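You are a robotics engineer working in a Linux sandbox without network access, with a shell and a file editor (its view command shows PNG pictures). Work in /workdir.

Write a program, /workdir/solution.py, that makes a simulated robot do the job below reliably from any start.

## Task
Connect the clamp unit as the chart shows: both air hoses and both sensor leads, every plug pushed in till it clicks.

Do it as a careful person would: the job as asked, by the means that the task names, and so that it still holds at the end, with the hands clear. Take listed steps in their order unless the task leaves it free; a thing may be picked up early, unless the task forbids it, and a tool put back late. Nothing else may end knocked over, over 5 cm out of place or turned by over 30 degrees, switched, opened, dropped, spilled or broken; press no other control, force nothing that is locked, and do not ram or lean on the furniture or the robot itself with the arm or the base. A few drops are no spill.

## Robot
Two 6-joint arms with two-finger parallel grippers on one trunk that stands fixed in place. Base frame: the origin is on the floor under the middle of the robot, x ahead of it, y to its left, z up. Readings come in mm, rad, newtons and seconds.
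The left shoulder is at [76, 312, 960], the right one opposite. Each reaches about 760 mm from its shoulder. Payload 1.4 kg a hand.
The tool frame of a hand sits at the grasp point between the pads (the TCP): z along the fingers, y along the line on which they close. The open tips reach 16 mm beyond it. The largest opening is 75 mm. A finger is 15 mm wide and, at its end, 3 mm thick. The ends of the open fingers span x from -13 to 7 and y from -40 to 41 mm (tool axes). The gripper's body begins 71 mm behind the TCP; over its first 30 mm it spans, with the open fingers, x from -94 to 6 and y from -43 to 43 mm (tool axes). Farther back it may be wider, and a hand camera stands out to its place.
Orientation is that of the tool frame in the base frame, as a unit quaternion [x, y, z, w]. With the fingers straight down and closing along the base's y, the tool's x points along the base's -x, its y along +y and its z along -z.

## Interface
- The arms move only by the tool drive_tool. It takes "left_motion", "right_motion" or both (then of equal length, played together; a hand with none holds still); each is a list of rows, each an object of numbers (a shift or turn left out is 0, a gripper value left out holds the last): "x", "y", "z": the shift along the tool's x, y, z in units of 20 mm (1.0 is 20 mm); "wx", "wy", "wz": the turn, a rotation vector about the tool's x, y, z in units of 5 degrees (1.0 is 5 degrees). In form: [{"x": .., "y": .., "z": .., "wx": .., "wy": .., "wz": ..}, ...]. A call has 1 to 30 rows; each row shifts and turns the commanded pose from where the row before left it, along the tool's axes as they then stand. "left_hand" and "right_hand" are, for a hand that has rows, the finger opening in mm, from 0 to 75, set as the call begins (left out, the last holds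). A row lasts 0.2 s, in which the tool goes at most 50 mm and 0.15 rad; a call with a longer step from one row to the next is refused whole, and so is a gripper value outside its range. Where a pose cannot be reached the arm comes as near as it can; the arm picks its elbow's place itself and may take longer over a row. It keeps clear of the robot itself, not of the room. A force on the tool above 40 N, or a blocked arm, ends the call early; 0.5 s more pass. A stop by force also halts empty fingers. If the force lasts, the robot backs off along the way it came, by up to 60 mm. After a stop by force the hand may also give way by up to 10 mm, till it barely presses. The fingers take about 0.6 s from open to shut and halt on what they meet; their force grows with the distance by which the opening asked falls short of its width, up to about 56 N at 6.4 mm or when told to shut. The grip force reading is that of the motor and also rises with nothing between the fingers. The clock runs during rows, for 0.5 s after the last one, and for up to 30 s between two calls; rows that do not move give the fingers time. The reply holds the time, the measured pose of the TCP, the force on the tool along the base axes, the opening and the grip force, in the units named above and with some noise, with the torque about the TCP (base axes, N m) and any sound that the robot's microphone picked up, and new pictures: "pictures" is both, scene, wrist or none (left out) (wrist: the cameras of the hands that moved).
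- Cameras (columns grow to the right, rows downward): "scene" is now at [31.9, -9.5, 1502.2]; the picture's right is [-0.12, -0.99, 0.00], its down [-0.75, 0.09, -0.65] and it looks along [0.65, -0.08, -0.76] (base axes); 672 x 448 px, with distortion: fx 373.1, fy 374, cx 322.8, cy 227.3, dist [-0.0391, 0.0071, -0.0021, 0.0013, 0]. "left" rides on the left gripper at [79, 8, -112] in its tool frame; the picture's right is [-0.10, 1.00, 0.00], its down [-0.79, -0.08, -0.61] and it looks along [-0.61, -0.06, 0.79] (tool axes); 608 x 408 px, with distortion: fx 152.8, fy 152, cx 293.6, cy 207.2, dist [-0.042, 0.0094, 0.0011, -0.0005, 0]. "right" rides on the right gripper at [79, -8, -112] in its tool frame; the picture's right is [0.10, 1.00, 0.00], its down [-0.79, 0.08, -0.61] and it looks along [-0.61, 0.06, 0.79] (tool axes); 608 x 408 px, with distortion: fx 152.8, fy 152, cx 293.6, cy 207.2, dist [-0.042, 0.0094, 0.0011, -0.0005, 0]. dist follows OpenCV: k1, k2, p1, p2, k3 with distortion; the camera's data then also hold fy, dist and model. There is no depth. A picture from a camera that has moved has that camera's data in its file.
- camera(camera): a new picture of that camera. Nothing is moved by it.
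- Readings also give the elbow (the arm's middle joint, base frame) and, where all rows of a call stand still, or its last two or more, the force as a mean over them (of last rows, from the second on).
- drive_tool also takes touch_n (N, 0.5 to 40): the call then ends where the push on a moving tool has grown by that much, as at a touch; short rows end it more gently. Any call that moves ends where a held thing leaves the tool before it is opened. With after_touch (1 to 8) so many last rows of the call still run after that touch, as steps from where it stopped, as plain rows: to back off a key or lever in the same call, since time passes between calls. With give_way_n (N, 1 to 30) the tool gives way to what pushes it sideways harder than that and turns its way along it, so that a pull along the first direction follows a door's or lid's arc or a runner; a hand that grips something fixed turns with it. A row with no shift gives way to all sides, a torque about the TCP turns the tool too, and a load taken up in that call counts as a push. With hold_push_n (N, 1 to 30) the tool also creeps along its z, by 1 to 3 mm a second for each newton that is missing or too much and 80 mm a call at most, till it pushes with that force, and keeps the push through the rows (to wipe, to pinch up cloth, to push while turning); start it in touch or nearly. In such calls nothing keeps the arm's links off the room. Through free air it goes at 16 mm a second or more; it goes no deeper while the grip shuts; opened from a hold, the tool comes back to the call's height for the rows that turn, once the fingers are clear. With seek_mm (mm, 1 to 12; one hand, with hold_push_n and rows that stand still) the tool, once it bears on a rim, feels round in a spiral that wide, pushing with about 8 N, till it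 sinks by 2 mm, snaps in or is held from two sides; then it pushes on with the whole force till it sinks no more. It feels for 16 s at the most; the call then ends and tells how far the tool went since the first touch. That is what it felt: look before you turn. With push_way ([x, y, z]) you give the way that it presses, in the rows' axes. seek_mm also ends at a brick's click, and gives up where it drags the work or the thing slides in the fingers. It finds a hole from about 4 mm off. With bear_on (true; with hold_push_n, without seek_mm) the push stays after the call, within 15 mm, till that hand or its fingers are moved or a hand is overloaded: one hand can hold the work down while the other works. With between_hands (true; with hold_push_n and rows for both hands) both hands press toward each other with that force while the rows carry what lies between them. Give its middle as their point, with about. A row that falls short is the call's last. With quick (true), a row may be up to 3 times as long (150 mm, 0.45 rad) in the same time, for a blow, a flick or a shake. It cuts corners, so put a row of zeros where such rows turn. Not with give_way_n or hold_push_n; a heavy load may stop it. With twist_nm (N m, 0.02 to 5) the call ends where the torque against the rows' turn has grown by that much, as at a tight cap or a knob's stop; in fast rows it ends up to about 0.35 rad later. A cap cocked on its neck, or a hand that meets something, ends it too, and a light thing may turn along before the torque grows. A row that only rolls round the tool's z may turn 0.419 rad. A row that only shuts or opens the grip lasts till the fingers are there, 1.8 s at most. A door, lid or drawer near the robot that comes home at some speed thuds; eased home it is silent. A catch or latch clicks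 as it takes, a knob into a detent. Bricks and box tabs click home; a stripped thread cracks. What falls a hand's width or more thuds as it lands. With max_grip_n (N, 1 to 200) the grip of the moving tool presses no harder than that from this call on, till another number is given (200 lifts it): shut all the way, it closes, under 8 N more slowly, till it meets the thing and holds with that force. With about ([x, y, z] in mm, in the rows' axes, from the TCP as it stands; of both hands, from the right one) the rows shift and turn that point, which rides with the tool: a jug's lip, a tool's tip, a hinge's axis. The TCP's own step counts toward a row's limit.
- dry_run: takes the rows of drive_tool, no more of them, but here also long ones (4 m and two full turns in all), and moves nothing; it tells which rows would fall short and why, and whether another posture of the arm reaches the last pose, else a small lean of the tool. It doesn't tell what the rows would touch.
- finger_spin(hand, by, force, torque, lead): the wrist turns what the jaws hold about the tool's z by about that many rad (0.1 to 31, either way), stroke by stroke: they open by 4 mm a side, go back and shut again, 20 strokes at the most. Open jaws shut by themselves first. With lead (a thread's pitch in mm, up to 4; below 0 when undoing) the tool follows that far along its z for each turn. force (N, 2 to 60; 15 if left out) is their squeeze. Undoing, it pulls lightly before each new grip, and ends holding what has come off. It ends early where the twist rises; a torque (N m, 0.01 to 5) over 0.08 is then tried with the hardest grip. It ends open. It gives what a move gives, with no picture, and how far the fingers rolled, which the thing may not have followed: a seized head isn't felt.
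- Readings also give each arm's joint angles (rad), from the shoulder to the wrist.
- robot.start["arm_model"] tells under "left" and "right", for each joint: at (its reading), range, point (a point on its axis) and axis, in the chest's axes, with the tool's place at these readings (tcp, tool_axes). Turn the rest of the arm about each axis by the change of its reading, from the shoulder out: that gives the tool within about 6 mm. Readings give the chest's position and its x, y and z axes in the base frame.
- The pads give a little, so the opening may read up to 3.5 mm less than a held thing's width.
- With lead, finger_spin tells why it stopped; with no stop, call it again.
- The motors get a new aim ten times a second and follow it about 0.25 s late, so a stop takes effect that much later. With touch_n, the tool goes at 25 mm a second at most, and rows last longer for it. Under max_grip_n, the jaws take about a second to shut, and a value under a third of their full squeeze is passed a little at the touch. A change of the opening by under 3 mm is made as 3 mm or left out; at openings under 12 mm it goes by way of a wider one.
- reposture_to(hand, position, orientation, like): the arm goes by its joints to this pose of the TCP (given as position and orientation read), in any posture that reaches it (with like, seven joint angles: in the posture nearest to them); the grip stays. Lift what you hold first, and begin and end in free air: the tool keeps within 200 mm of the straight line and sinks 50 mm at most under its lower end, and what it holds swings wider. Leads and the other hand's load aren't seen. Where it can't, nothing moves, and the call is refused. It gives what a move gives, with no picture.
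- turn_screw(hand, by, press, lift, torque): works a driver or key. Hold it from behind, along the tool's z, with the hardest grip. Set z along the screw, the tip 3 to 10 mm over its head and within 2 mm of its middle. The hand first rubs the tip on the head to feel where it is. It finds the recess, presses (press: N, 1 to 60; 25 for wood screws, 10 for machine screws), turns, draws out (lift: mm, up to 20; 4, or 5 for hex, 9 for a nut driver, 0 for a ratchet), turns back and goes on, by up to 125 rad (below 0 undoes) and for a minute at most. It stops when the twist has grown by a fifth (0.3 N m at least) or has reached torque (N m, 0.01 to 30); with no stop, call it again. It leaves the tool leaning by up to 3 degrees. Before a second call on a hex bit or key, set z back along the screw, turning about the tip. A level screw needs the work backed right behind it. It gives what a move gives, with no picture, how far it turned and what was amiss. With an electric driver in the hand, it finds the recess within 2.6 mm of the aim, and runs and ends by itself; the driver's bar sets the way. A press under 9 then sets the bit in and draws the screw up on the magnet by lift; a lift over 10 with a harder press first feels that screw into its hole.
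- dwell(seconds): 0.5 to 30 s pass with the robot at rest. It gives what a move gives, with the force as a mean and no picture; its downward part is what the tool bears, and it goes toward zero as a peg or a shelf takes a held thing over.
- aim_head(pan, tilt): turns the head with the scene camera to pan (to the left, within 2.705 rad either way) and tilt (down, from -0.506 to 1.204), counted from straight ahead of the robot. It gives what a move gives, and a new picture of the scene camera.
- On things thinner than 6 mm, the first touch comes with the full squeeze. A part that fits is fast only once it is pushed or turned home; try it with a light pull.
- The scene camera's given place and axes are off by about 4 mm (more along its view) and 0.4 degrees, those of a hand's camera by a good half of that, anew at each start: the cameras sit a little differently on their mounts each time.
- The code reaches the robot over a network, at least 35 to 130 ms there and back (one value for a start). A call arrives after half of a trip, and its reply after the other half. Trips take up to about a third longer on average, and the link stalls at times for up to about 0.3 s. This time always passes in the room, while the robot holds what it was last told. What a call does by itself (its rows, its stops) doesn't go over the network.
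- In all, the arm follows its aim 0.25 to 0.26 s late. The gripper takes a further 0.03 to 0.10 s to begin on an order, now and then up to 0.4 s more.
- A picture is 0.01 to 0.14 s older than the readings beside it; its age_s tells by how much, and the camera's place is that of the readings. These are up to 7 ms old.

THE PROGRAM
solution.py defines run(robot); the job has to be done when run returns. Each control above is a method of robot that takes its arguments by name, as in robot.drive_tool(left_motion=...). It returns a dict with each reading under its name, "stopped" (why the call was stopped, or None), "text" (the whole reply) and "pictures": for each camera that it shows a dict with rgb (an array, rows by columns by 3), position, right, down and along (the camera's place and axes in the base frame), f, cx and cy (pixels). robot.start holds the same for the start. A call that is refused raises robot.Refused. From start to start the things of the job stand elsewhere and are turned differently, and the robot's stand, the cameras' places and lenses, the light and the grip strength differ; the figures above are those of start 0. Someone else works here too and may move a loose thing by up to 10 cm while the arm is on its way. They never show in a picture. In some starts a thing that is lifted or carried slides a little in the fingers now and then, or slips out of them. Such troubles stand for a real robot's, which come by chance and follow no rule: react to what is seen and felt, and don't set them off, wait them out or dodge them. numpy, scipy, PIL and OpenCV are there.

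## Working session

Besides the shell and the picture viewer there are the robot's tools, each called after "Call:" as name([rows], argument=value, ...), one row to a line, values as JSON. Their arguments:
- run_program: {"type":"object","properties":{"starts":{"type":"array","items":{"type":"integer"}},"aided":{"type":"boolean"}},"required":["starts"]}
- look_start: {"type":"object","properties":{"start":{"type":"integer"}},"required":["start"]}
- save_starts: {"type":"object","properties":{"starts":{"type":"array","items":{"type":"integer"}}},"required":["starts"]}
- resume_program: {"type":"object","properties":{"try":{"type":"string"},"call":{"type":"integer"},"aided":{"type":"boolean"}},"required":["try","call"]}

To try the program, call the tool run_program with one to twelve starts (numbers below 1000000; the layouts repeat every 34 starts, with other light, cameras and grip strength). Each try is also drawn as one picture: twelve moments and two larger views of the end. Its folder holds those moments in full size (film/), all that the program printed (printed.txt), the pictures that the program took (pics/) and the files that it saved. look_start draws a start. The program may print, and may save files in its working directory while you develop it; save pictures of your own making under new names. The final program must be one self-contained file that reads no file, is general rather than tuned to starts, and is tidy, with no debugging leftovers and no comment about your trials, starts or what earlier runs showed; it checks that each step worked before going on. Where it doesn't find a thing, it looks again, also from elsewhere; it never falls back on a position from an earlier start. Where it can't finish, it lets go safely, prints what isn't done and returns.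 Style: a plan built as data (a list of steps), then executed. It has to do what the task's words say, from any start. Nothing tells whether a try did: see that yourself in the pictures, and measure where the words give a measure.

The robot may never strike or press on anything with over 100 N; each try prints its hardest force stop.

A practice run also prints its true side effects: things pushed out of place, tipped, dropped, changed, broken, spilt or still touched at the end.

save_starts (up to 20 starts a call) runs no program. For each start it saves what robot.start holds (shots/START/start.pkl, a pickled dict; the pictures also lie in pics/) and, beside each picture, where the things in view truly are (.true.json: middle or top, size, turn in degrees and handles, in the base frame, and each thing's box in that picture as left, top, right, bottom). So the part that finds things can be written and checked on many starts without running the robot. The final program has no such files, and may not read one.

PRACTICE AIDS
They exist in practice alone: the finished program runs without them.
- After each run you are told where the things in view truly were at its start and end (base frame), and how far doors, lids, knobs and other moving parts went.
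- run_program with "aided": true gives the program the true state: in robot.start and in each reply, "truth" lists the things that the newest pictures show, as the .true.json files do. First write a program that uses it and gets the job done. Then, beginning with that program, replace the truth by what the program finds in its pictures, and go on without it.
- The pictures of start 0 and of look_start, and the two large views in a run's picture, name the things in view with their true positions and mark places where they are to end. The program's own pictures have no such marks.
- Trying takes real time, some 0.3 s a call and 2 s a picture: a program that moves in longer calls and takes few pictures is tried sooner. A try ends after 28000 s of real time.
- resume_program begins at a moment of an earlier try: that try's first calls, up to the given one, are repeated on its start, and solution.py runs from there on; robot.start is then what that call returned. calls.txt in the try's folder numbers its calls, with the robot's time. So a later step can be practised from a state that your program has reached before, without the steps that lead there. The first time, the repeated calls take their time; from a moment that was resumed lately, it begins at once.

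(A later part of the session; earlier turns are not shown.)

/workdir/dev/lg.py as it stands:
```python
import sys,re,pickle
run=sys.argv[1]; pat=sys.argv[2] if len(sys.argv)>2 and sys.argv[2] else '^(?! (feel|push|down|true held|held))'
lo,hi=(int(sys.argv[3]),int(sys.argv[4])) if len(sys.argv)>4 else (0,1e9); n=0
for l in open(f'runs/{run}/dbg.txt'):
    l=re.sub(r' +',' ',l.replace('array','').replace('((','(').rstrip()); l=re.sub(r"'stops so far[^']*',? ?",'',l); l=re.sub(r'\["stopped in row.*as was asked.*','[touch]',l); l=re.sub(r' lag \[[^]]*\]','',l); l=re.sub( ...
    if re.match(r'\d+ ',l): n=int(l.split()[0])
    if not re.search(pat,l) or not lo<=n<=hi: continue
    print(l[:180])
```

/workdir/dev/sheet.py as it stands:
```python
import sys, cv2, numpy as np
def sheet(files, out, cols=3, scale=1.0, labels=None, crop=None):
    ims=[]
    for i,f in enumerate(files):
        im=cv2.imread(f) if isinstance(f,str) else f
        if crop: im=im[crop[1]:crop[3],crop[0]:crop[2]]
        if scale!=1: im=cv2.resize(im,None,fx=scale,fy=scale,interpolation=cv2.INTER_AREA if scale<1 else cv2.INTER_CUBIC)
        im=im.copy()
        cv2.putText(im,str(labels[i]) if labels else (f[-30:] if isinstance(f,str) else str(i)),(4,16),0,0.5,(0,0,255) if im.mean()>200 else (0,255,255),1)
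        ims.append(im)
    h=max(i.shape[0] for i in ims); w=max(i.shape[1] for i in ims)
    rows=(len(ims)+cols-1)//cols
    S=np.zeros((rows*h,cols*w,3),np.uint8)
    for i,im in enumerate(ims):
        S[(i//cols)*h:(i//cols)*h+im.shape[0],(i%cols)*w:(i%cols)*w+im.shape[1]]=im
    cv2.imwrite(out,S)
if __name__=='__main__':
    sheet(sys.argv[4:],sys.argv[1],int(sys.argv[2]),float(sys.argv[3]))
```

```bash
cd /workdir; export OMP_NUM_THREADS=1 OPENBLAS_NUM_THREADS=1; cat dev/ins2.py; python3 dev/ins2.py 027 | tail -40; python3 dev/ins2.py 028 | tail -40
```

```text
import sys,glob,re,numpy as np
G=[]
for pre in sys.argv[1:]:
  for f in sorted(glob.glob(f'runs/{pre}*/dbg.txt')):
    cur=[]
    for l in open(f):
        if l.strip().startswith('push'):
            v=[float(x) for x in re.findall(r'-?\d+\.?\d*',l.split("['")[0])][:7]; cur.append(v)
        elif l.strip().startswith('eased') or 'TROUBLE' in l:
            if cur: G.append((f[5:17],'True' in l,np.array(cur)))
            cur=[]
ok=[g for g in G if g[1]]
print(len(G),len(ok))
for F in (12,15,18,21,23,25,27):
    r=np.array([x for g in ok for x in g[2][:-1] if x[0]==F])
    if len(r): print(F,len(r),'depth',np.percentile(r[:,1],[0,2,10,50]).round(1),'lat',np.percentile(np.hypot(r[:,2],r[:,3]),[50,90,98,100]).round(1),'z',np.percentile(r[:,3],[0,2,50,98,100]).round(1))
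print('click force',np.unique([g[2][-1,0] for g in ok],return_counts=True))
for g in G:
    if not g[1]: print(g[0],' | '.join('%d: %.1f %.1f %.1f'%tuple(x[:4]) for x in g[2][2:]))
102 94
12 93 depth [4.1 5.3 6.9 9.3] lat [2.4 3.7 4.6 6.3] z [-2.2 -0.1  1.6  3.6  5.8]
15 87 depth [4.5 5.2 7.5 9.7] lat [2.7 3.8 4.9 6.3] z [-2.4 -0.1  1.6  3.3  6.1]
18 39 depth [ 6.   6.1  6.8 10. ] lat [2.8 4.7 5.6 6.6] z [-2.7 -0.4  1.9  4.1  6.1]
21 1 depth [9.8 9.8 9.8 9.8] lat [6.6 6.6 6.6 6.6] z [6.2 6.2 6.2 6.2 6.2]
23 1 depth [10.5 10.5 10.5 10.5] lat [7.1 7.1 7.1 7.1] z [6.3 6.3 6.3 6.3 6.3]
click force (array([12., 15., 18., 21., 25.]), array([ 1,  6, 48, 38,  1]))
027_start158 10: 2.2 -1.4 1.1 | 12: 2.6 -1.7 1.2 | 15: 2.3 -1.4 0.4
027_start159 10: 0.6 -2.8 -2.1 | 12: 0.9 -2.2 -1.6
027_start170 10: 2.8 0.2 1.1 | 12: 3.4 1.0 1.7 | 15: 2.9 0.6 0.9
027_start176 10: -1.7 0.9 1.3 | 12: 0.4 1.8 1.6 | 15: 0.3 2.0 1.9 | 18: 0.3 2.0 1.1 | 21: 0.6 3.2 0.6 | 23: 2.1 3.4 1.4
027_start176 10: 4.6 0.9 3.2 | 12: 4.1 1.6 2.9 | 15: 5.2 1.9 3.1 | 18: 4.8 0.4 0.7 | 21: 5.4 0.6 0.8
027_start176 10: 4.2 1.4 3.6 | 12: 5.6 1.8 3.4 | 15: 4.6 0.1 1.6 | 18: 5.8 1.1 1.6 | 21: 5.0 -0.4 0.2
027_start176 10: 2.4 1.0 -1.2 | 12: 3.0 0.9 -0.9 | 15: 1.8 0.9 -3.1
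027_start177 10: 0.3 0.9 -2.3 | 12: 1.2 1.2 -2.5
119 92
12 92 depth [0.4 3.7 6.4 8.9] lat [2.7 3.9 4.3 4.9] z [-0.6  0.9  2.2  3.7  4.4]
15 92 depth [0.6 4.6 7.4 9.7] lat [3.1 4.1 4.3 5. ] z [-0.1  0.9  2.3  4.   4.1]
18 92 depth [ 1.4  5.7  8.5 10.6] lat [3.3 4.4 5.2 5.7] z [-0.1  1.3  2.7  4.1  5. ]
21 47 depth [ 3.3  5.7  8.5 10.7] lat [4.2 5.4 6.1 6.2] z [0.4 1.3 3.6 4.8 5.2]
23 7 depth [ 9.6  9.8 10.4 11.4] lat [4.7 5.7 5.9 6. ] z [0.7 1.  4.3 4.7 4.8]
click force (array([21., 23., 25.]), array([45, 40,  7]))
028_start176 10: -2.7 2.4 -0.6 | 12: -2.8 2.8 -1.0
028_start176 10: -2.0 2.5 -0.3 | 12: -1.0 1.7 1.0 | 15: -0.9 3.3 -0.3 | 18: 0.2 4.8 -0.3 | 21: 1.1 4.4 1.2 | 23: 1.9 4.3 2.6 | 25: 1.8 4.3 2.9 | 27: 1.8 5.3 1.5 | 29: 3.7 6.7 2.1
028_start176 10: -7.0 0.3 -1.5 | 12: -6.7 2.1 -2.7
028_start176 10: -8.9 1.3 -0.5 | 12: -9.3 1.1 0.5
028_start176 10: -7.0 1.4 -3.2 | 12: -6.5 2.0 -3.0
028_start176 10: -10.4 0.2 3.6 | 12: -9.8 1.3 1.7
028_start181 10: 3.6 -0.6 4.0 | 12: 3.9 -0.1 3.6 | 15: 6.5 -0.6 4.8 | 18: 7.9 -1.7 5.1 | 21: 8.6 -0.9 5.2 | 23: 9.3 0.0 5.4
028_start181 10: 6.2 0.5 4.0 | 12: 6.7 0.7 5.9 | 15: 6.4 1.6 6.0 | 18: 6.6 1.5 6.1 | 21: 7.2 -0.1 7.3 | 23: 7.2 0.6 7.4 | 25: 7.2 1.1 7.5
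028_start181 10: 7.3 0.2 4.5 | 12: 7.8 -0.3 5.4 | 15: 8.0 0.3 6.8 | 18: 7.6 0.1 6.5 | 21: 8.4 -0.6 7.0 | 23: 7.4 -0.5 7.0 | 25: 7.8 0.3 7.1
028_start181 10: 7.0 0.8 7.1 | 12: 7.1 -0.3 7.2 | 15: 7.5 0.1 8.0 | 18: 7.5 -0.5 8.2 | 21: 8.1 -0.1 8.8 | 23: 8.4 -0.4 9.6 | 25: 8.4 -0.5 9.8
028_start181 10: 8.3 0.7 6.6 | 12: 8.4 0.9 6.6 | 15: 9.1 -0.9 7.9 | 18: 9.5 0.7 8.7 | 21: 9.4 -0.8 9.0 | 23: 9.5 -0.3 9.6 | 25: 9.7 -0.1 10.2
028_start181 10: 8.3 0.1 8.7 | 12: 8.8 0.1 9.2 | 15: 9.2 0.2 10.4 | 18: 9.5 0.2 11.3 | 21: 9.8 0.8 12.4
028_start181 10: 8.0 0.9 4.4 | 12: 8.3 0.9 4.8 | 15: 8.9 0.3 5.5 | 18: 8.8 -0.1 6.5 | 21: 9.1 0.0 6.8 | 23: 8.9 -0.1 6.9 | 25: 9.4 0.7 7.3
028_start181 10: 8.0 0.1 5.1 | 12: 7.8 -0.4 5.1 | 15: 8.2 1.1 5.5 | 18: 8.5 0.8 6.4 | 21: 8.6 0.6 6.6 | 23: 9.0 1.2 7.4 | 25: 9.2 0.8 7.6
028_start181 10: 5.7 0.2 4.8 | 12: 5.4 -1.0 5.0 | 15: 6.4 -0.7 5.5 | 18: 6.7 -0.7 7.0 | 21: 6.5 -0.9 7.0 | 23: 6.7 -0.3 7.5 | 25: 7.0 1.0 8.2
028_start181 10: 6.9 -0.7 4.7 | 12: 6.3 -1.7 4.4 | 15: 7.3 -0.6 5.3 | 18: 8.2 -1.4 6.3 | 21: 7.3 -0.9 6.7 | 23: 7.3 -0.2 6.4 | 25: 7.6 -0.5 6.7
028_start181 10: 6.0 0.1 4.5 | 12: 6.3 0.0 4.8 | 15: 7.1 -0.8 5.4 | 18: 7.2 -0.1 5.9 | 21: 7.7 1.0 6.6 | 23: 7.8 0.5 7.4 | 25: 7.8 0.5 7.7 | 27: 7.7 0.8 7.7
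028_start181 10: 7.1 0.5 6.0 | 12: 7.5 0.5 7.2 | 15: 7.4 1.3 7.4 | 18: 7.6 1.4 7.8 | 21: 7.7 0.6 8.0 | 23: 7.8 0.3 8.8 | 25: 8.1 -0.6 9.2
028_start181 10: 6.3 -0.1 4.7 | 12: 6.3 -0.3 4.8 | 15: 6.1 0.6 4.8 | 18: 6.4 0.4 5.8 | 21: 7.0 0.2 6.7 | 23: 7.6 0.6 7.0 | 25: 7.6 0.4 7.5
028_start181 10: 6.1 -0.1 5.2 | 12: 6.2 -1.1 4.9 | 15: 6.6 0.2 6.2 | 18: 6.6 0.7 6.7 | 21: 6.8 0.2 6.5 | 23: 7.0 -0.1 7.7 | 25: 6.9 0.0 7.8
028_start183 10: 8.6 2.2 1.4 | 12: 9.9 2.3 2.4 | 15: 9.6 1.8 2.4 | 18: 10.7 2.4 2.1 | 21: 12.3 2.4 3.8
028_start188 10: -2.8 0.5 -1.0 | 12: -0.1 1.6 -0.6
028_start188 10: -6.2 0.5 1.0 | 12: -6.3 0.6 1.1
028_start188 10: -2.7 1.1 -1.1 | 12: 0.0 0.6 -0.5 | 15: -0.8 0.7 -0.2
028_start188 10: -5.9 0.6 1.5 | 12: -6.1 0.7 2.1
028_start188 10: 3.8 1.0 2.8 | 12: 4.0 1.4 3.0 | 15: 4.6 2.3 3.9 | 18: 4.6 2.2 4.2 | 21: 5.0 1.2 4.4
028_start188 10: 4.5 0.6 5.0 | 12: 4.2 -0.4 5.4 | 15: 4.7 0.1 5.7 | 18: 4.8 0.3 6.4 | 21: 4.8 1.5 6.9
```

```bash
cd /workdir; cat > dev/ins3.py <<'E'
import sys,glob,re,numpy as np
np.set_printoptions(precision=1,suppress=True,linewidth=200)
for pre in sys.argv[1:]:
  G=[]
  for f in sorted(glob.glob(f'runs/{pre}*/dbg.txt')):
    cur=[]
    for l in open(f):
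        if l.strip().startswith('push'):
            v=[float(x) for x in re.findall(r'-?\d+\.?\d*',l.split("['")[0])][:10]; cur.append(v)
        elif l.strip().startswith('eased') or 'TROUBLE' in l:
            if cur: G.append((f[5:17],'True' in l,np.array(cur)))
            cur=[]
  ok=[g for g in G if g[1]]
  print(pre,len(G),len(ok))
  for F in (8,10,12,15,18,21,23,25,27):
    r=np.array([x for g in ok for x in g[2][:-1] if x[0]==F])
    if len(r): print(F,len(r),'Fx',np.percentile(-r[:,4],[0,10,50,90,100]),'Fz',np.percentile(r[:,6],[0,10,50,90,100]),'pitch',np.percentile(r[:,8],[0,10,50,90,100]))
  r=np.array([g[2][-1] for g in ok])
  print('click',len(r),'Fx',np.percentile(-r[:,4],[0,10,50,90,100]),'Fz',np.percentile(r[:,6],[0,10,50,90,100]),'depth',np.percentile(r[:,1],[0,10,50,90,100]))
  r=np.array([g[2][-2] for g in ok])
  print('before',len(r),'Fx',np.percentile(-r[:,4],[0,10,50,90,100]),'Fz',np.percentile(r[:,6],[0,10,50,90,100]),'depth',np.percentile(r[:,1],[0,10,50,90,100]))
E
python3 dev/ins3.py 026 027 028; grep -h -i "hardest" runs/02[5-8]*/printed.txt | head -3; ls runs/028_start181 | grep -v '^c[0-9]'
```

```text
026 114 96
8 96 Fx [ 3.4  5.3  7.   9.6 12.8] Fz [-3.5 -1.9  0.1  3.7  8.8] pitch [-0.1  0.2  0.6  1.1  1.5]
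10 96 Fx [ 4.5  7.8 10.6 13.3 15.3] Fz [-3.4 -1.7  0.3  3.4  9.2] pitch [0.1 0.5 0.8 1.2 1.4]
12 95 Fx [ 8.  10.5 12.6 14.9 16.8] Fz [-3.1 -1.9  0.1  2.8  6.6] pitch [0.  0.2 0.5 0.9 1.6]
15 91 Fx [10.9 13.2 15.3 16.4 19.9] Fz [-4.1  0.3  2.   4.7  9.8] pitch [-0.4  0.   0.2  0.6  1.4]
18 34 Fx [14.6 15.6 18.6 20.3 21. ] Fz [ 0.2  1.9  3.6  7.3 10.4] pitch [-0.3  0.   0.2  0.6  0.7]
21 1 Fx [23.7 23.7 23.7 23.7 23.7] Fz [11.2 11.2 11.2 11.2 11.2] pitch [-0.1 -0.1 -0.1 -0.1 -0.1]
23 1 Fx [26.1 26.1 26.1 26.1 26.1] Fz [14.8 14.8 14.8 14.8 14.8] pitch [-0.2 -0.2 -0.2 -0.2 -0.2]
25 1 Fx [26. 26. 26. 26. 26.] Fz [14.7 14.7 14.7 14.7 14.7] pitch [-0.2 -0.2 -0.2 -0.2 -0.2]
click 96 Fx [12.4 15.1 19.1 24.  28.5] Fz [-2.   1.6  5.1  9.8 15. ] depth [ 9.2 11.7 14.4 16.4 18.7]
before 96 Fx [ 4.5 12.6 15.6 19.4 26. ] Fz [-1.   1.1  2.7  6.6 14.7] depth [ 5.   7.6  9.8 12.1 13.7]
027 102 94
8 94 Fx [ 3.3  5.   6.7  9.  11.9] Fz [-4.  -2.2 -0.   3.4  7.7] pitch [-0.2  0.1  0.5  1.1  1.4]
10 94 Fx [ 5.8  7.3 10.5 13.4 15.3] Fz [-3.5 -2.4  0.1  3.2  7.3] pitch [0.2 0.5 0.9 1.2 1.6]
12 93 Fx [ 8.1 10.2 12.5 14.8 17.3] Fz [-3.8 -1.9  0.1  2.7  8.1] pitch [0.1 0.3 0.6 0.9 1.5]
15 87 Fx [12.8 13.6 15.1 17.4 19.2] Fz [-3.9 -0.3  2.   4.5  7.1] pitch [-0.2  0.   0.3  0.6  0.9]
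18 39 Fx [15.5 16.2 18.  19.6 21. ] Fz [0.4 1.5 3.3 7.2 7.8] pitch [-0.2 -0.1  0.1  0.4  0.5]
21 1 Fx [22.7 22.7 22.7 22.7 22.7] Fz [4.8 4.8 4.8 4.8 4.8] pitch [-0.2 -0.2 -0.2 -0.2 -0.2]
23 1 Fx [23. 23. 23. 23. 23.] Fz [7.7 7.7 7.7 7.7 7.7] pitch [0. 0. 0. 0. 0.]
click 94 Fx [12.  14.4 19.4 25.  30. ] Fz [-1.6  0.4  4.   9.4 20. ] depth [ 9.4 12.  14.5 16.8 18.9]
before 94 Fx [ 9.9 13.3 15.9 18.9 23. ] Fz [-1.6  0.6  2.8  6.7  8.1] depth [ 4.5  8.   9.9 12.1 13.8]
028 119 92
8 92 Fx [3.3 4.  5.6 7.4 9.1] Fz [-5.7 -4.4 -2.6 -0.6  1.5] pitch [-0.1  0.2  0.5  0.8  1.1]
10 92 Fx [ 5.4  6.7  8.4 10.4 12.4] Fz [-7.5 -6.3 -4.2 -2.3 -1.1] pitch [0.2 0.4 0.7 1.  1.3]
12 92 Fx [ 6.2  8.3 10.7 12.8 14.2] Fz [-7.3 -5.5 -3.7 -1.3  0.8] pitch [0.1 0.3 0.7 1.  1.4]
15 92 Fx [ 9.6 11.6 13.8 15.2 16.3] Fz [-7.1 -4.5 -1.8  0.   2. ] pitch [-0.2  0.1  0.5  0.8  1.2]
18 92 Fx [12.2 14.5 16.2 17.9 18.8] Fz [-5.9 -3.  -1.6  0.6  2.1] pitch [0.  0.1 0.3 0.6 0.9]
21 47 Fx [15.2 16.7 18.6 20.1 21.5] Fz [-5.2 -3.7 -1.8 -0.7  2.3] pitch [0.  0.2 0.3 0.5 0.8]
23 7 Fx [18.4 19.5 20.9 21.6 21.6] Fz [-3.8 -3.4 -1.9 -0.9 -0.6] pitch [0.2 0.3 0.3 0.5 0.5]
click 92 Fx [12.7 14.7 18.1 21.4 23.6] Fz [-8.7 -7.5 -4.9 -2.7  1.1] depth [ 7.3 13.7 15.8 17.2 19.2]
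before 92 Fx [12.2 15.  17.5 20.2 21.6] Fz [-4.3 -3.3 -1.6  0.5  2.3] depth [ 3.3  9.  11.  12.5 14.5]
calls.txt
dbg.txt
film
film.png
log.pkl
pics
printed.txt
solution.py
```

```bash
cd /workdir; python3 dev/lg.py 028_start181 '^(?! (feel|push))' 193 256 | cut -c1-170; cat dev/pic.py
```

```text
202 hover 0.66 at [-64.67 229.03 82.58] F [0.2, 0.4, 1.5] w 34.5 0.1
 found blue hose [([-51.5, 231., 7.1, 9.6, 7.]), 0.86)]
TROUBLE 202 the plug of the blue hose is not where it was
 found blue hose [([-54.4, 232.1, 7.2, 1., 1.2]), 0.95), ([-46.4, 141.4, 7.2, 0., -2.6]), 0.94)]
 truth [([-48., 141., 7.]), 88.0, 90), ([-59., 230., 11.]), 97.0, 75)]
plan blue hose 4 left F [-54.4 232.1 7.2 1. 1.2] 42.0 0.0 [25. 25. 3.52 28.52]
205 hover 0.72 at [-64.6 232.07 80.75] F [-0.1, 0.4, 1.5] w 34.5 0.0
 found blue hose
TROUBLE 205 the plug of the blue hose is not where it was
 found blue hose [([-54.4, 232.1, 7.2, 1.1, 1.]), 0.95), ([-46.4, 141.4, 7.2, 0.1, -2.4]), 0.94)]
 truth [([-48., 141., 7.]), 88.0, 90), ([-59., 230., 11.]), 97.0, 75)]
208 inspect 0.74 at [-88.83 231.93 139.4] F [-2.1, 0.5, -0.4] w 74.5 0.0
 found blue hose [([-54.5, 229.4, 7.3, 3.2, 9.3]), 0.96), ([-47., 140.6, 7.5, 0., -0.9]), 0.95)]
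plan blue hose 4 left F [-54.5 229.4 7.3 3.2 9.3] 28.0 18.0 [25. 25. 3.37 28.37]
209 hover 0.59 at [-61.61 226.56 82.54] F [-0.1, 0.5, 0.7] w 34.5 0.1
 found blue hose [([-53.2, 232.1, 7., 7.7, 3.5]), 0.96)]
 down -11.8 [-2. 0.59 1.6]
 down -0.2 [-1.3 0.29 5.4]
213 touch 0.68 sunk -0.2 at [-59.73 229.16 16.71] F [-1.3, 0.3, 5.4] w 34.5 0.1 [touch]
 refit 0 0.19
 refit -9 0.19
 refit 9 0.19
 between [-53.2 232.1 7. 7.7 3.5] miss [-0.7 0.1 -0.2 -0.4 0.3 -0.7]
214 shut at [-59.22 229.37 16.81] F [0.2, -0.4, 0.4] w 13.8 52.1
 held [-1.75 0. 12.02] [-0.8 -0. 0.59]
218 front 0.71 tip [-11.15 0.36 0.41] at [-51.3 225.89 58.88] F [-1.5, 0.4, 0.1] w 13.6 52.0
 true held [-10. -0. 4.] 89.0 83
TROUBLE 237 the left arm: stopped in row 5 (left hand): the arm was blocked; the commanded pose is now the measured one
 down -20.4 [-3.4 -0.32 7.5]
resync [3.9 -0.6 -1.8 0.4 -1.9 0.5]
 found blue hose [([-54.5, 225.9, 7.2, 1.2, -9.9]), 0.95), ([-52.6, 155.7, 7.2, -0.2, -3.8]), 0.94)]
 truth [([-54., 155., 7.]), 87.0, 90), ([-59., 223., 11.]), 87.0, 74)]
245 inspect 0.73 at [-91.9 222.77 138.04] F [-1.6, -0.6, 0.4] w 74.5 0.2
 found blue hose [([-54.6, 223.3, 7.2, 3.2, -1.8]), 0.96), ([-53.7, 155.2, 7.5, -0.5, -1.7]), 0.95)]
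plan blue hose 4 left F [-54.6 223.3 7.2 3.2 -1.8] 28.0 0.0 [25. 25. 1.38 26.38]
246 hover 0.69 at [-70.38 221.1 80.08] F [0.8, -0.5, 1.1] w 34.5 0.1
 found blue hose [([-51.9, 223.2, 6.9, 8.2, -1.6]), 0.96)]
 down -12.7 [-1. -0.51 4.8]
249 touch 0.65 sunk -0.0 at [-60.32 221.91 16.33] F [-1.0, -0.5, 4.8] w 34.5 0.1 [touch]
 refit 0 0.12
 refit -9 0.12
 refit 9 0.12
 between [-51.9 223.2 6.9 8.2 -1.6] miss [0.8 1.5 -0.3 0.1 0. 0.3]
250 shut at [-59.92 222.51 16.83] F [0.3, 0.5, 0.2] w 13.8 51.6
 held [-2.29 0. 12.27] [-0.81 0. 0.59]
254 front 0.70 tip [-12.89 0.95 -0.] at [-53.49 225.81 58.53] F [-1.6, -0.7, 0.9] w 13.8 52.3
 true held [-12. -1. 4.] 90.0 82
TROUBLE 271 the left arm: stopped in row 5 (left hand): the arm was blocked; the commanded pose is now the measured one
 found blue hose [([-55.3, 227.1, 7.2, 1.2, -6.1]), 0.95), ([-51.9, 152.3, 7.2, -0., -2.1]), 0.94)]
 truth [([-53., 152., 7.]), 89.0, 90), ([-60., 224., 11.]), 91.0, 74)]
"""pic.py RUN cols scale n1 n2 ... : the pictures of these calls (or 'scene' for all head pictures), cropped."""
import glob,os,sys,cv2
sys.path.insert(0,'dev')
from sheet import sheet
def index(run):
    run='runs/'+run; pics={c:sorted(glob.glob(f'{run}/pics/*_{c}.png'),key=lambda f:int(os.path.basename(f).split('_')[0]))[1:] for c in ('left','right','scene')}; m={}
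    for f in sorted(glob.glob(f'{run}/c*.pk'),key=lambda f:int(os.path.basename(f)[1:].split('_')[0])):
        n,c=os.path.basename(f)[1:-3].split('_'); m[int(n)]=pics[c].pop(0)
    return m
def crop(f):
    im=cv2.imread(f)
    return im[110:330,90:590] if 'scene' in f else cv2.resize(cv2.rotate(im,cv2.ROTATE_180)[110:290,170:460],None,fx=1.22,fy=1.22,interpolation=cv2.INTER_CUBIC)
if __name__=='__main__':
    ims=[];lab=[]
    for a in sys.argv[3:]:
        if 'start' in a: m=index(a); run=a; continue
        for n in ([k for k in m if 'scene' in m[k]] if a=='scene' else [max(k for k in m if 'scene' in m[k] and k<=int(a[1:]))] if a[0]=='s' else [int(a)]):
            ims.append(crop(m[n])); lab.append(run[9:]+':'+str(n))
    sheet(ims,'tmp/a.png',int(sys.argv[1]),float(sys.argv[2]),lab)
```

```bash
cd /workdir; cat src/p3_plugs.py
```

```text
# ---------------------------------------------------------------- the plugs
# A plug's frame: x toward its tip, the origin in the middle of its coloured body.

Lead = namedtuple("Lead", "name colour air sockets")
BLACK = Lead("black hose", (0.25, 0.25, 0.25), True, ("OPEN", "2"))
YELLOW = Lead("yellow lead", (1.05, 0.92, 0.28), False, ("SWITCH", "X2"))
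BLUE = Lead("blue hose", (0.25, 0.42, 0.95), True, ("4", "SHUT"))
GREEN = Lead("green lead", (0.25, 0.68, 0.33), False, ("X3", "PART"))
BRASS = (0.68, 0.57, 0.33)
TIP = 33.0
PLUG_RADIUS = 7.2
PIN_LENGTH = 13.0
BENCH = (-184, 330, -605, 605)  # the x and y ranges of its top
FARTHEST = 250  # the x beyond which no plug can be reached
CHART = (130, 330, -300, 300, 0, 400)
LYING = np.array([10, 10, 0.8, 2 * DEG, 20 * DEG])  # doubt in a plug's x, y, z, pitch and heading


def lying_at(place, heading):
    return pose([place[0], place[1], PLUG_RADIUS], turn(heading * EZ))


def plug_pieces(lead):
    """The convex pieces of a plug, from the tip backward: their points, and which stain they show."""
    angles = np.arange(12) * np.pi / 6
    pin, cable = (3.5, 2.6) if lead.air else (4.5, 2.0)
    metal = (0.0, float(lead.air))
    pieces = [([(0, pin - 1.5), (2, pin), (13, pin)], metal),
              ([(13, PLUG_RADIUS), (23, PLUG_RADIUS)], metal),
              ([(23, PLUG_RADIUS), (44.5, PLUG_RADIUS), (48, 4)], (1.0, 0.0)),
              ([(48, 4), (57, 3.5)], (1.0, 0.0)),
              ([(57, cable), (72, cable)], (1.0, 0.0))]
    return [(np.vstack([np.c_[0 * angles + TIP - back, r * np.cos(angles), r * np.sin(angles)] for back, r in rings]),
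             np.array(stain)) for rings, stain in pieces]


def hue_share(rgb, colour):
    """How much of this colour's hue each pixel holds."""
    hue = np.subtract(colour, np.mean(colour))
    chroma = rgb - rgb.mean(-1, keepdims=True)
    along = chroma @ unit_vector(hue)
    return ((along - 0.7 * norm(chroma - along[..., None] * unit_vector(hue)) - 0.005) / norm(hue)).astype(np.float32)


def stains(view, lead, distance):
    """Per pixel, from 0 to 1, how much it looks like the lead and like brass, for a plug about that far off."""
    def disc(radius):
        size = int(radius * view.focal[0] / distance) * 2 + 3
        return cv2.getStructuringElement(cv2.MORPH_ELLIPSE, (size, size))

    def stain(colour, least):
        share = hue_share(view.rgb, colour)
        peak = cv2.GaussianBlur(cv2.dilate(share, disc(3)), (0, 0), 1)
        return np.clip(share / np.maximum(0.75 * peak, least), 0, 1)

    brass = stain(BRASS, 0.3) * lead.air
    if lead is not BLACK:
        return np.dstack([stain(lead.colour, np.clip(distance / 1200, 0.22, 0.5)), brass])
    light = view.rgb.max(2)
    dark = np.clip((0.8 - light / np.maximum(cv2.morphologyEx(light, cv2.MORPH_CLOSE, disc(13)), 0.05)) / 0.4, 0, 1)
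    return np.dstack([dark * np.clip(1.3 - 4 * np.ptp(view.rgb, axis=2) / (light + 0.3), 0, 1), brass])


def on_bench(points, margin=0.0):
    x, y = points[..., 0], points[..., 1]
    return (x > BENCH[0] + margin) & (x < BENCH[1] - margin) & (y > BENCH[2] + margin) & (y < BENCH[3] - margin)


def at_height(view, pixels, height):
    """Where the pixels' rays come down to that height."""
    rays, eye = view.rays(pixels), view.pose[:3, 3]
    return eye + rays * ((height - eye[2]) / np.minimum(rays[..., 2], -1e-3))[..., None]


class Patch:
    """The pixels round a plug in one view, for comparing with the plug's model."""

    def __init__(self, view, lead, plug, margin):
        self.view, self.pieces = view, plug_pieces(lead)
        eye = view.pose[:3, 3]
        distance = norm(plug[:3, 3] - eye)
        outline = view.project(carry(plug, np.vstack([points for points, _ in self.pieces])))
        mask = np.zeros_like(view.hidden)
        cv2.fillConvexPoly(mask, cv2.convexHull(np.rint(outline).astype(np.int32)), 1)
        size = int(margin * view.focal[0] / distance + 2) * 2 + 1
        self.pixels = np.argwhere(cv2.dilate(mask, np.ones((size, size), np.uint8)))[:, ::-1]
        self.seen = view.stains(lead, distance)[self.pixels[:, 1], self.pixels[:, 0]]
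        rays = view.rays(self.pixels.astype(float))
        part, axis, depth = cast(eye, rays)
        behind = FACE_COLOURS[part, axis]
        clear = view.shows(self.pixels) & (depth * norm(rays) > distance - 10)
        plain = (part < 0) & on_bench(at_height(view, self.pixels.astype(float), 0), 3)
        alike = ~plain if lead is BLACK else hue_share(behind, lead.colour) > 0.2
        self.weight = np.c_[clear & ~alike, clear & (hue_share(behind, BRASS) < 0.2) & lead.air].astype(float)
        cable = [(TIP - back, y, z) for back, r in ((64, 5), (95, 22)) for y in (-r, r) for z in (-7, 5)]
        self.weight[self.outside(carry(plug, cable)) < 0] = 0

    def outside(self, points):
        """How many pixels each pixel lies outside the outline of a convex body."""
        hull = cv2.convexHull(self.view.project(points).astype(np.float32))[:, 0]
        normals = unit_vector(np.roll(hull, -1, 0) - hull)[:, ::-1] * [1, -1]
        return (self.pixels @ normals.T - (hull * normals).sum(1)).max(1)

    def drawn(self, plug):
        image = np.zeros_like(self.seen)
        eye = carry(inverse(plug), self.view.pose[:3, 3])[0]
        for points, stain in sorted(self.pieces, key=lambda piece: -abs(piece[0][:, 0].mean() - eye)):
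            cover = 0.5 - 0.5 * np.tanh(self.outside(carry(plug, points)) / 1.2)
            image += cover[:, None] * (stain - image)
        return image

    def misfit(self, plug):
        return ((self.drawn(plug) - self.seen) * self.weight).ravel()

    def match(self, plug):
        """From 0 to 1: how well the picture shows a plug there."""
        drawn = self.drawn(plug)
        weight = self.weight * (self.outside(carry(plug, np.vstack([p for p, _ in self.pieces]))) < 2)[:, None]
        shared, due = (weight * drawn * self.seen).sum(0), (weight * drawn ** 2).sum(0)
        shape = 2 * shared[0] / (due[0] + (weight * self.seen ** 2).sum(0)[0] + 0.05 * (drawn[:, 0] ** 2).sum() + 1)
        return shape * min(1.0, (shared[1] + 2) / (0.4 * due[1] + 2))


def has_cable(view, lead, plug):
    """Whether the lead's colour goes on behind the plug, as far as the view can tell."""
    image = view.stains(lead, norm(plug[:3, 3] - view.pose[:3, 3]))
    arc = np.array([level(angle) for angle in np.arange(-45, 46, 3) * DEG])
    gaps = 0
    for length in (20, 35, 50):  # another lead may lie across it at one of these
        points = carry(plug, (-24, 0, -3) - length * arc)
        pixels = view.project(points)
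        if view.shows(pixels).all() and in_sight(view.pose[:3, 3], points).all():
            gaps += view.colours(pixels, image)[:, 0].max() < 0.12
    return gaps < 2


def fit_plug(view, lead, guess, doubt):
    """The plug's pose that fits the view best, and how well it matches."""
    def moved(step):
        step = step * doubt
        return guess @ pose(step[:3], turn(np.r_[0, step[3:]]))

    step = np.zeros(5)
    for margin in (6, 3):
        patch = Patch(view, lead, moved(step), margin)

        def misfit(s):
            return np.r_[patch.misfit(moved(s)) / 0.6, s]

        for _ in range(5):
            now = misfit(step)
            probes = np.diag([0.1, 0.1, 0.1, 0.005, 0.005] / doubt)
            rates = np.stack([(misfit(step + probe) - now) / probe.sum() for probe in probes], 1)
            change = np.linalg.solve(rates.T @ rates, -rates.T @ now)
            step = step + change
            if np.all(np.abs(change) < probes.diagonal()):
                break
    return moved(step), patch.match(moved(step))


def refit_plug(view, lead, plug):
    """A lying plug as the view shows it from close by or, where something hides it, as it was known."""
    for along in (0, -9, 9):
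        guess = lying_at(carry(plug, along * EX), heading_of(plug[:3, 0]))
        seen, match = fit_plug(view, lead, guess, LYING * [1, 1, 0.3, 0.3, 1])
        say("     refit", along, round(match, 2))  # DEV
        if match > 0.5 and norm(seen[:3, 3] - plug[:3, 3]) < 18:
            return seen
    return plug


def plug_candidates(view, lead, near, radius, count):
    """Rough poses of what may be the lead's plugs lying on the bench within the radius."""
    eye = view.pose[:3, 3]
    image = view.stains(lead, norm(near - eye))
    pixels = np.argwhere((image[..., 0] > 0.45) & (view.hidden == 0))[:, ::-1].astype(float)
    places = at_height(view, pixels, PLUG_RADIUS)
    places = places[on_bench(places, -15) & (places[:, 0] < FARTHEST) & (norm(places - near) < radius)]
    places = places[np.unique(np.rint(places[:, :2] / 2.5), axis=0, return_index=True)[1]]
    places = places[in_sight(eye, places) & ~((places[:, 0] > CHART[0]) & (np.abs(places[:, 1]) < CHART[3]))]
    if not len(places):
        return []
    probes = np.array([(x, y, 0, 1 / 12) for x in (7, 2, -3, -8) for y in (-4.5, 0, 4.5)]  # x, y, stain, weight
                      + [(x, 0, 0, 0.1) for x in (-18, -24, -32)]
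                      + [(x, y, 0, -0.12) for x, r in ((5, 12), (-7, 12), (-26, 9)) for y in (-r, r)]
                      + [(x, 0, 0, -0.2) for x in (19, 27)]
                      + [(x, y, 1, 0.15) for x, y in ((16, -3), (16, 3), (24, 0))])
    headings = np.arange(30) * np.pi / 15
    scores = []
    for heading in headings:
        across = unit_vector(np.cross(places - eye, level(heading)))[:, None]
        points = places[:, None] + probes[:, :1] * level(heading) + probes[:, 1:2] * across
        seen = view.colours(view.project(points), image)
        scores.append(seen[:, np.arange(len(probes)), probes[:, 2].astype(int)] @ probes[:, 3])
    scores, found = np.array(scores), []
    while len(found) < count and scores.max() > 0.3:
        h, p = np.unravel_index(scores.argmax(), scores.shape)
        found.append(lying_at(places[p], headings[h]))
        scores[np.ix_(np.abs(wrap(headings - headings[h])) < 1, norm(places - places[p]) < 16)] = 0
    return found


def find_plugs(view, lead, near=np.zeros(3), radius=1000.0, count=8):
    """The plugs of the lead that lie in view, best first, each with its match."""
    fits = [fit_plug(view, lead, guess, LYING) for guess in plug_candidates(view, lead, near, radius, count)]
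    plugs = []
    for plug, match in sorted(fits, key=lambda fit: -fit[1]):
        whole = view.shows(view.project(carry(plug, np.outer((0, 8, 16), EX)))).all() and has_cable(view, lead, plug)
        if whole and all(norm(plug[:3, 3] - other[:3, 3]) > 14 for other, _ in plugs):
            plugs.append((plug, match))
    return plugs
```

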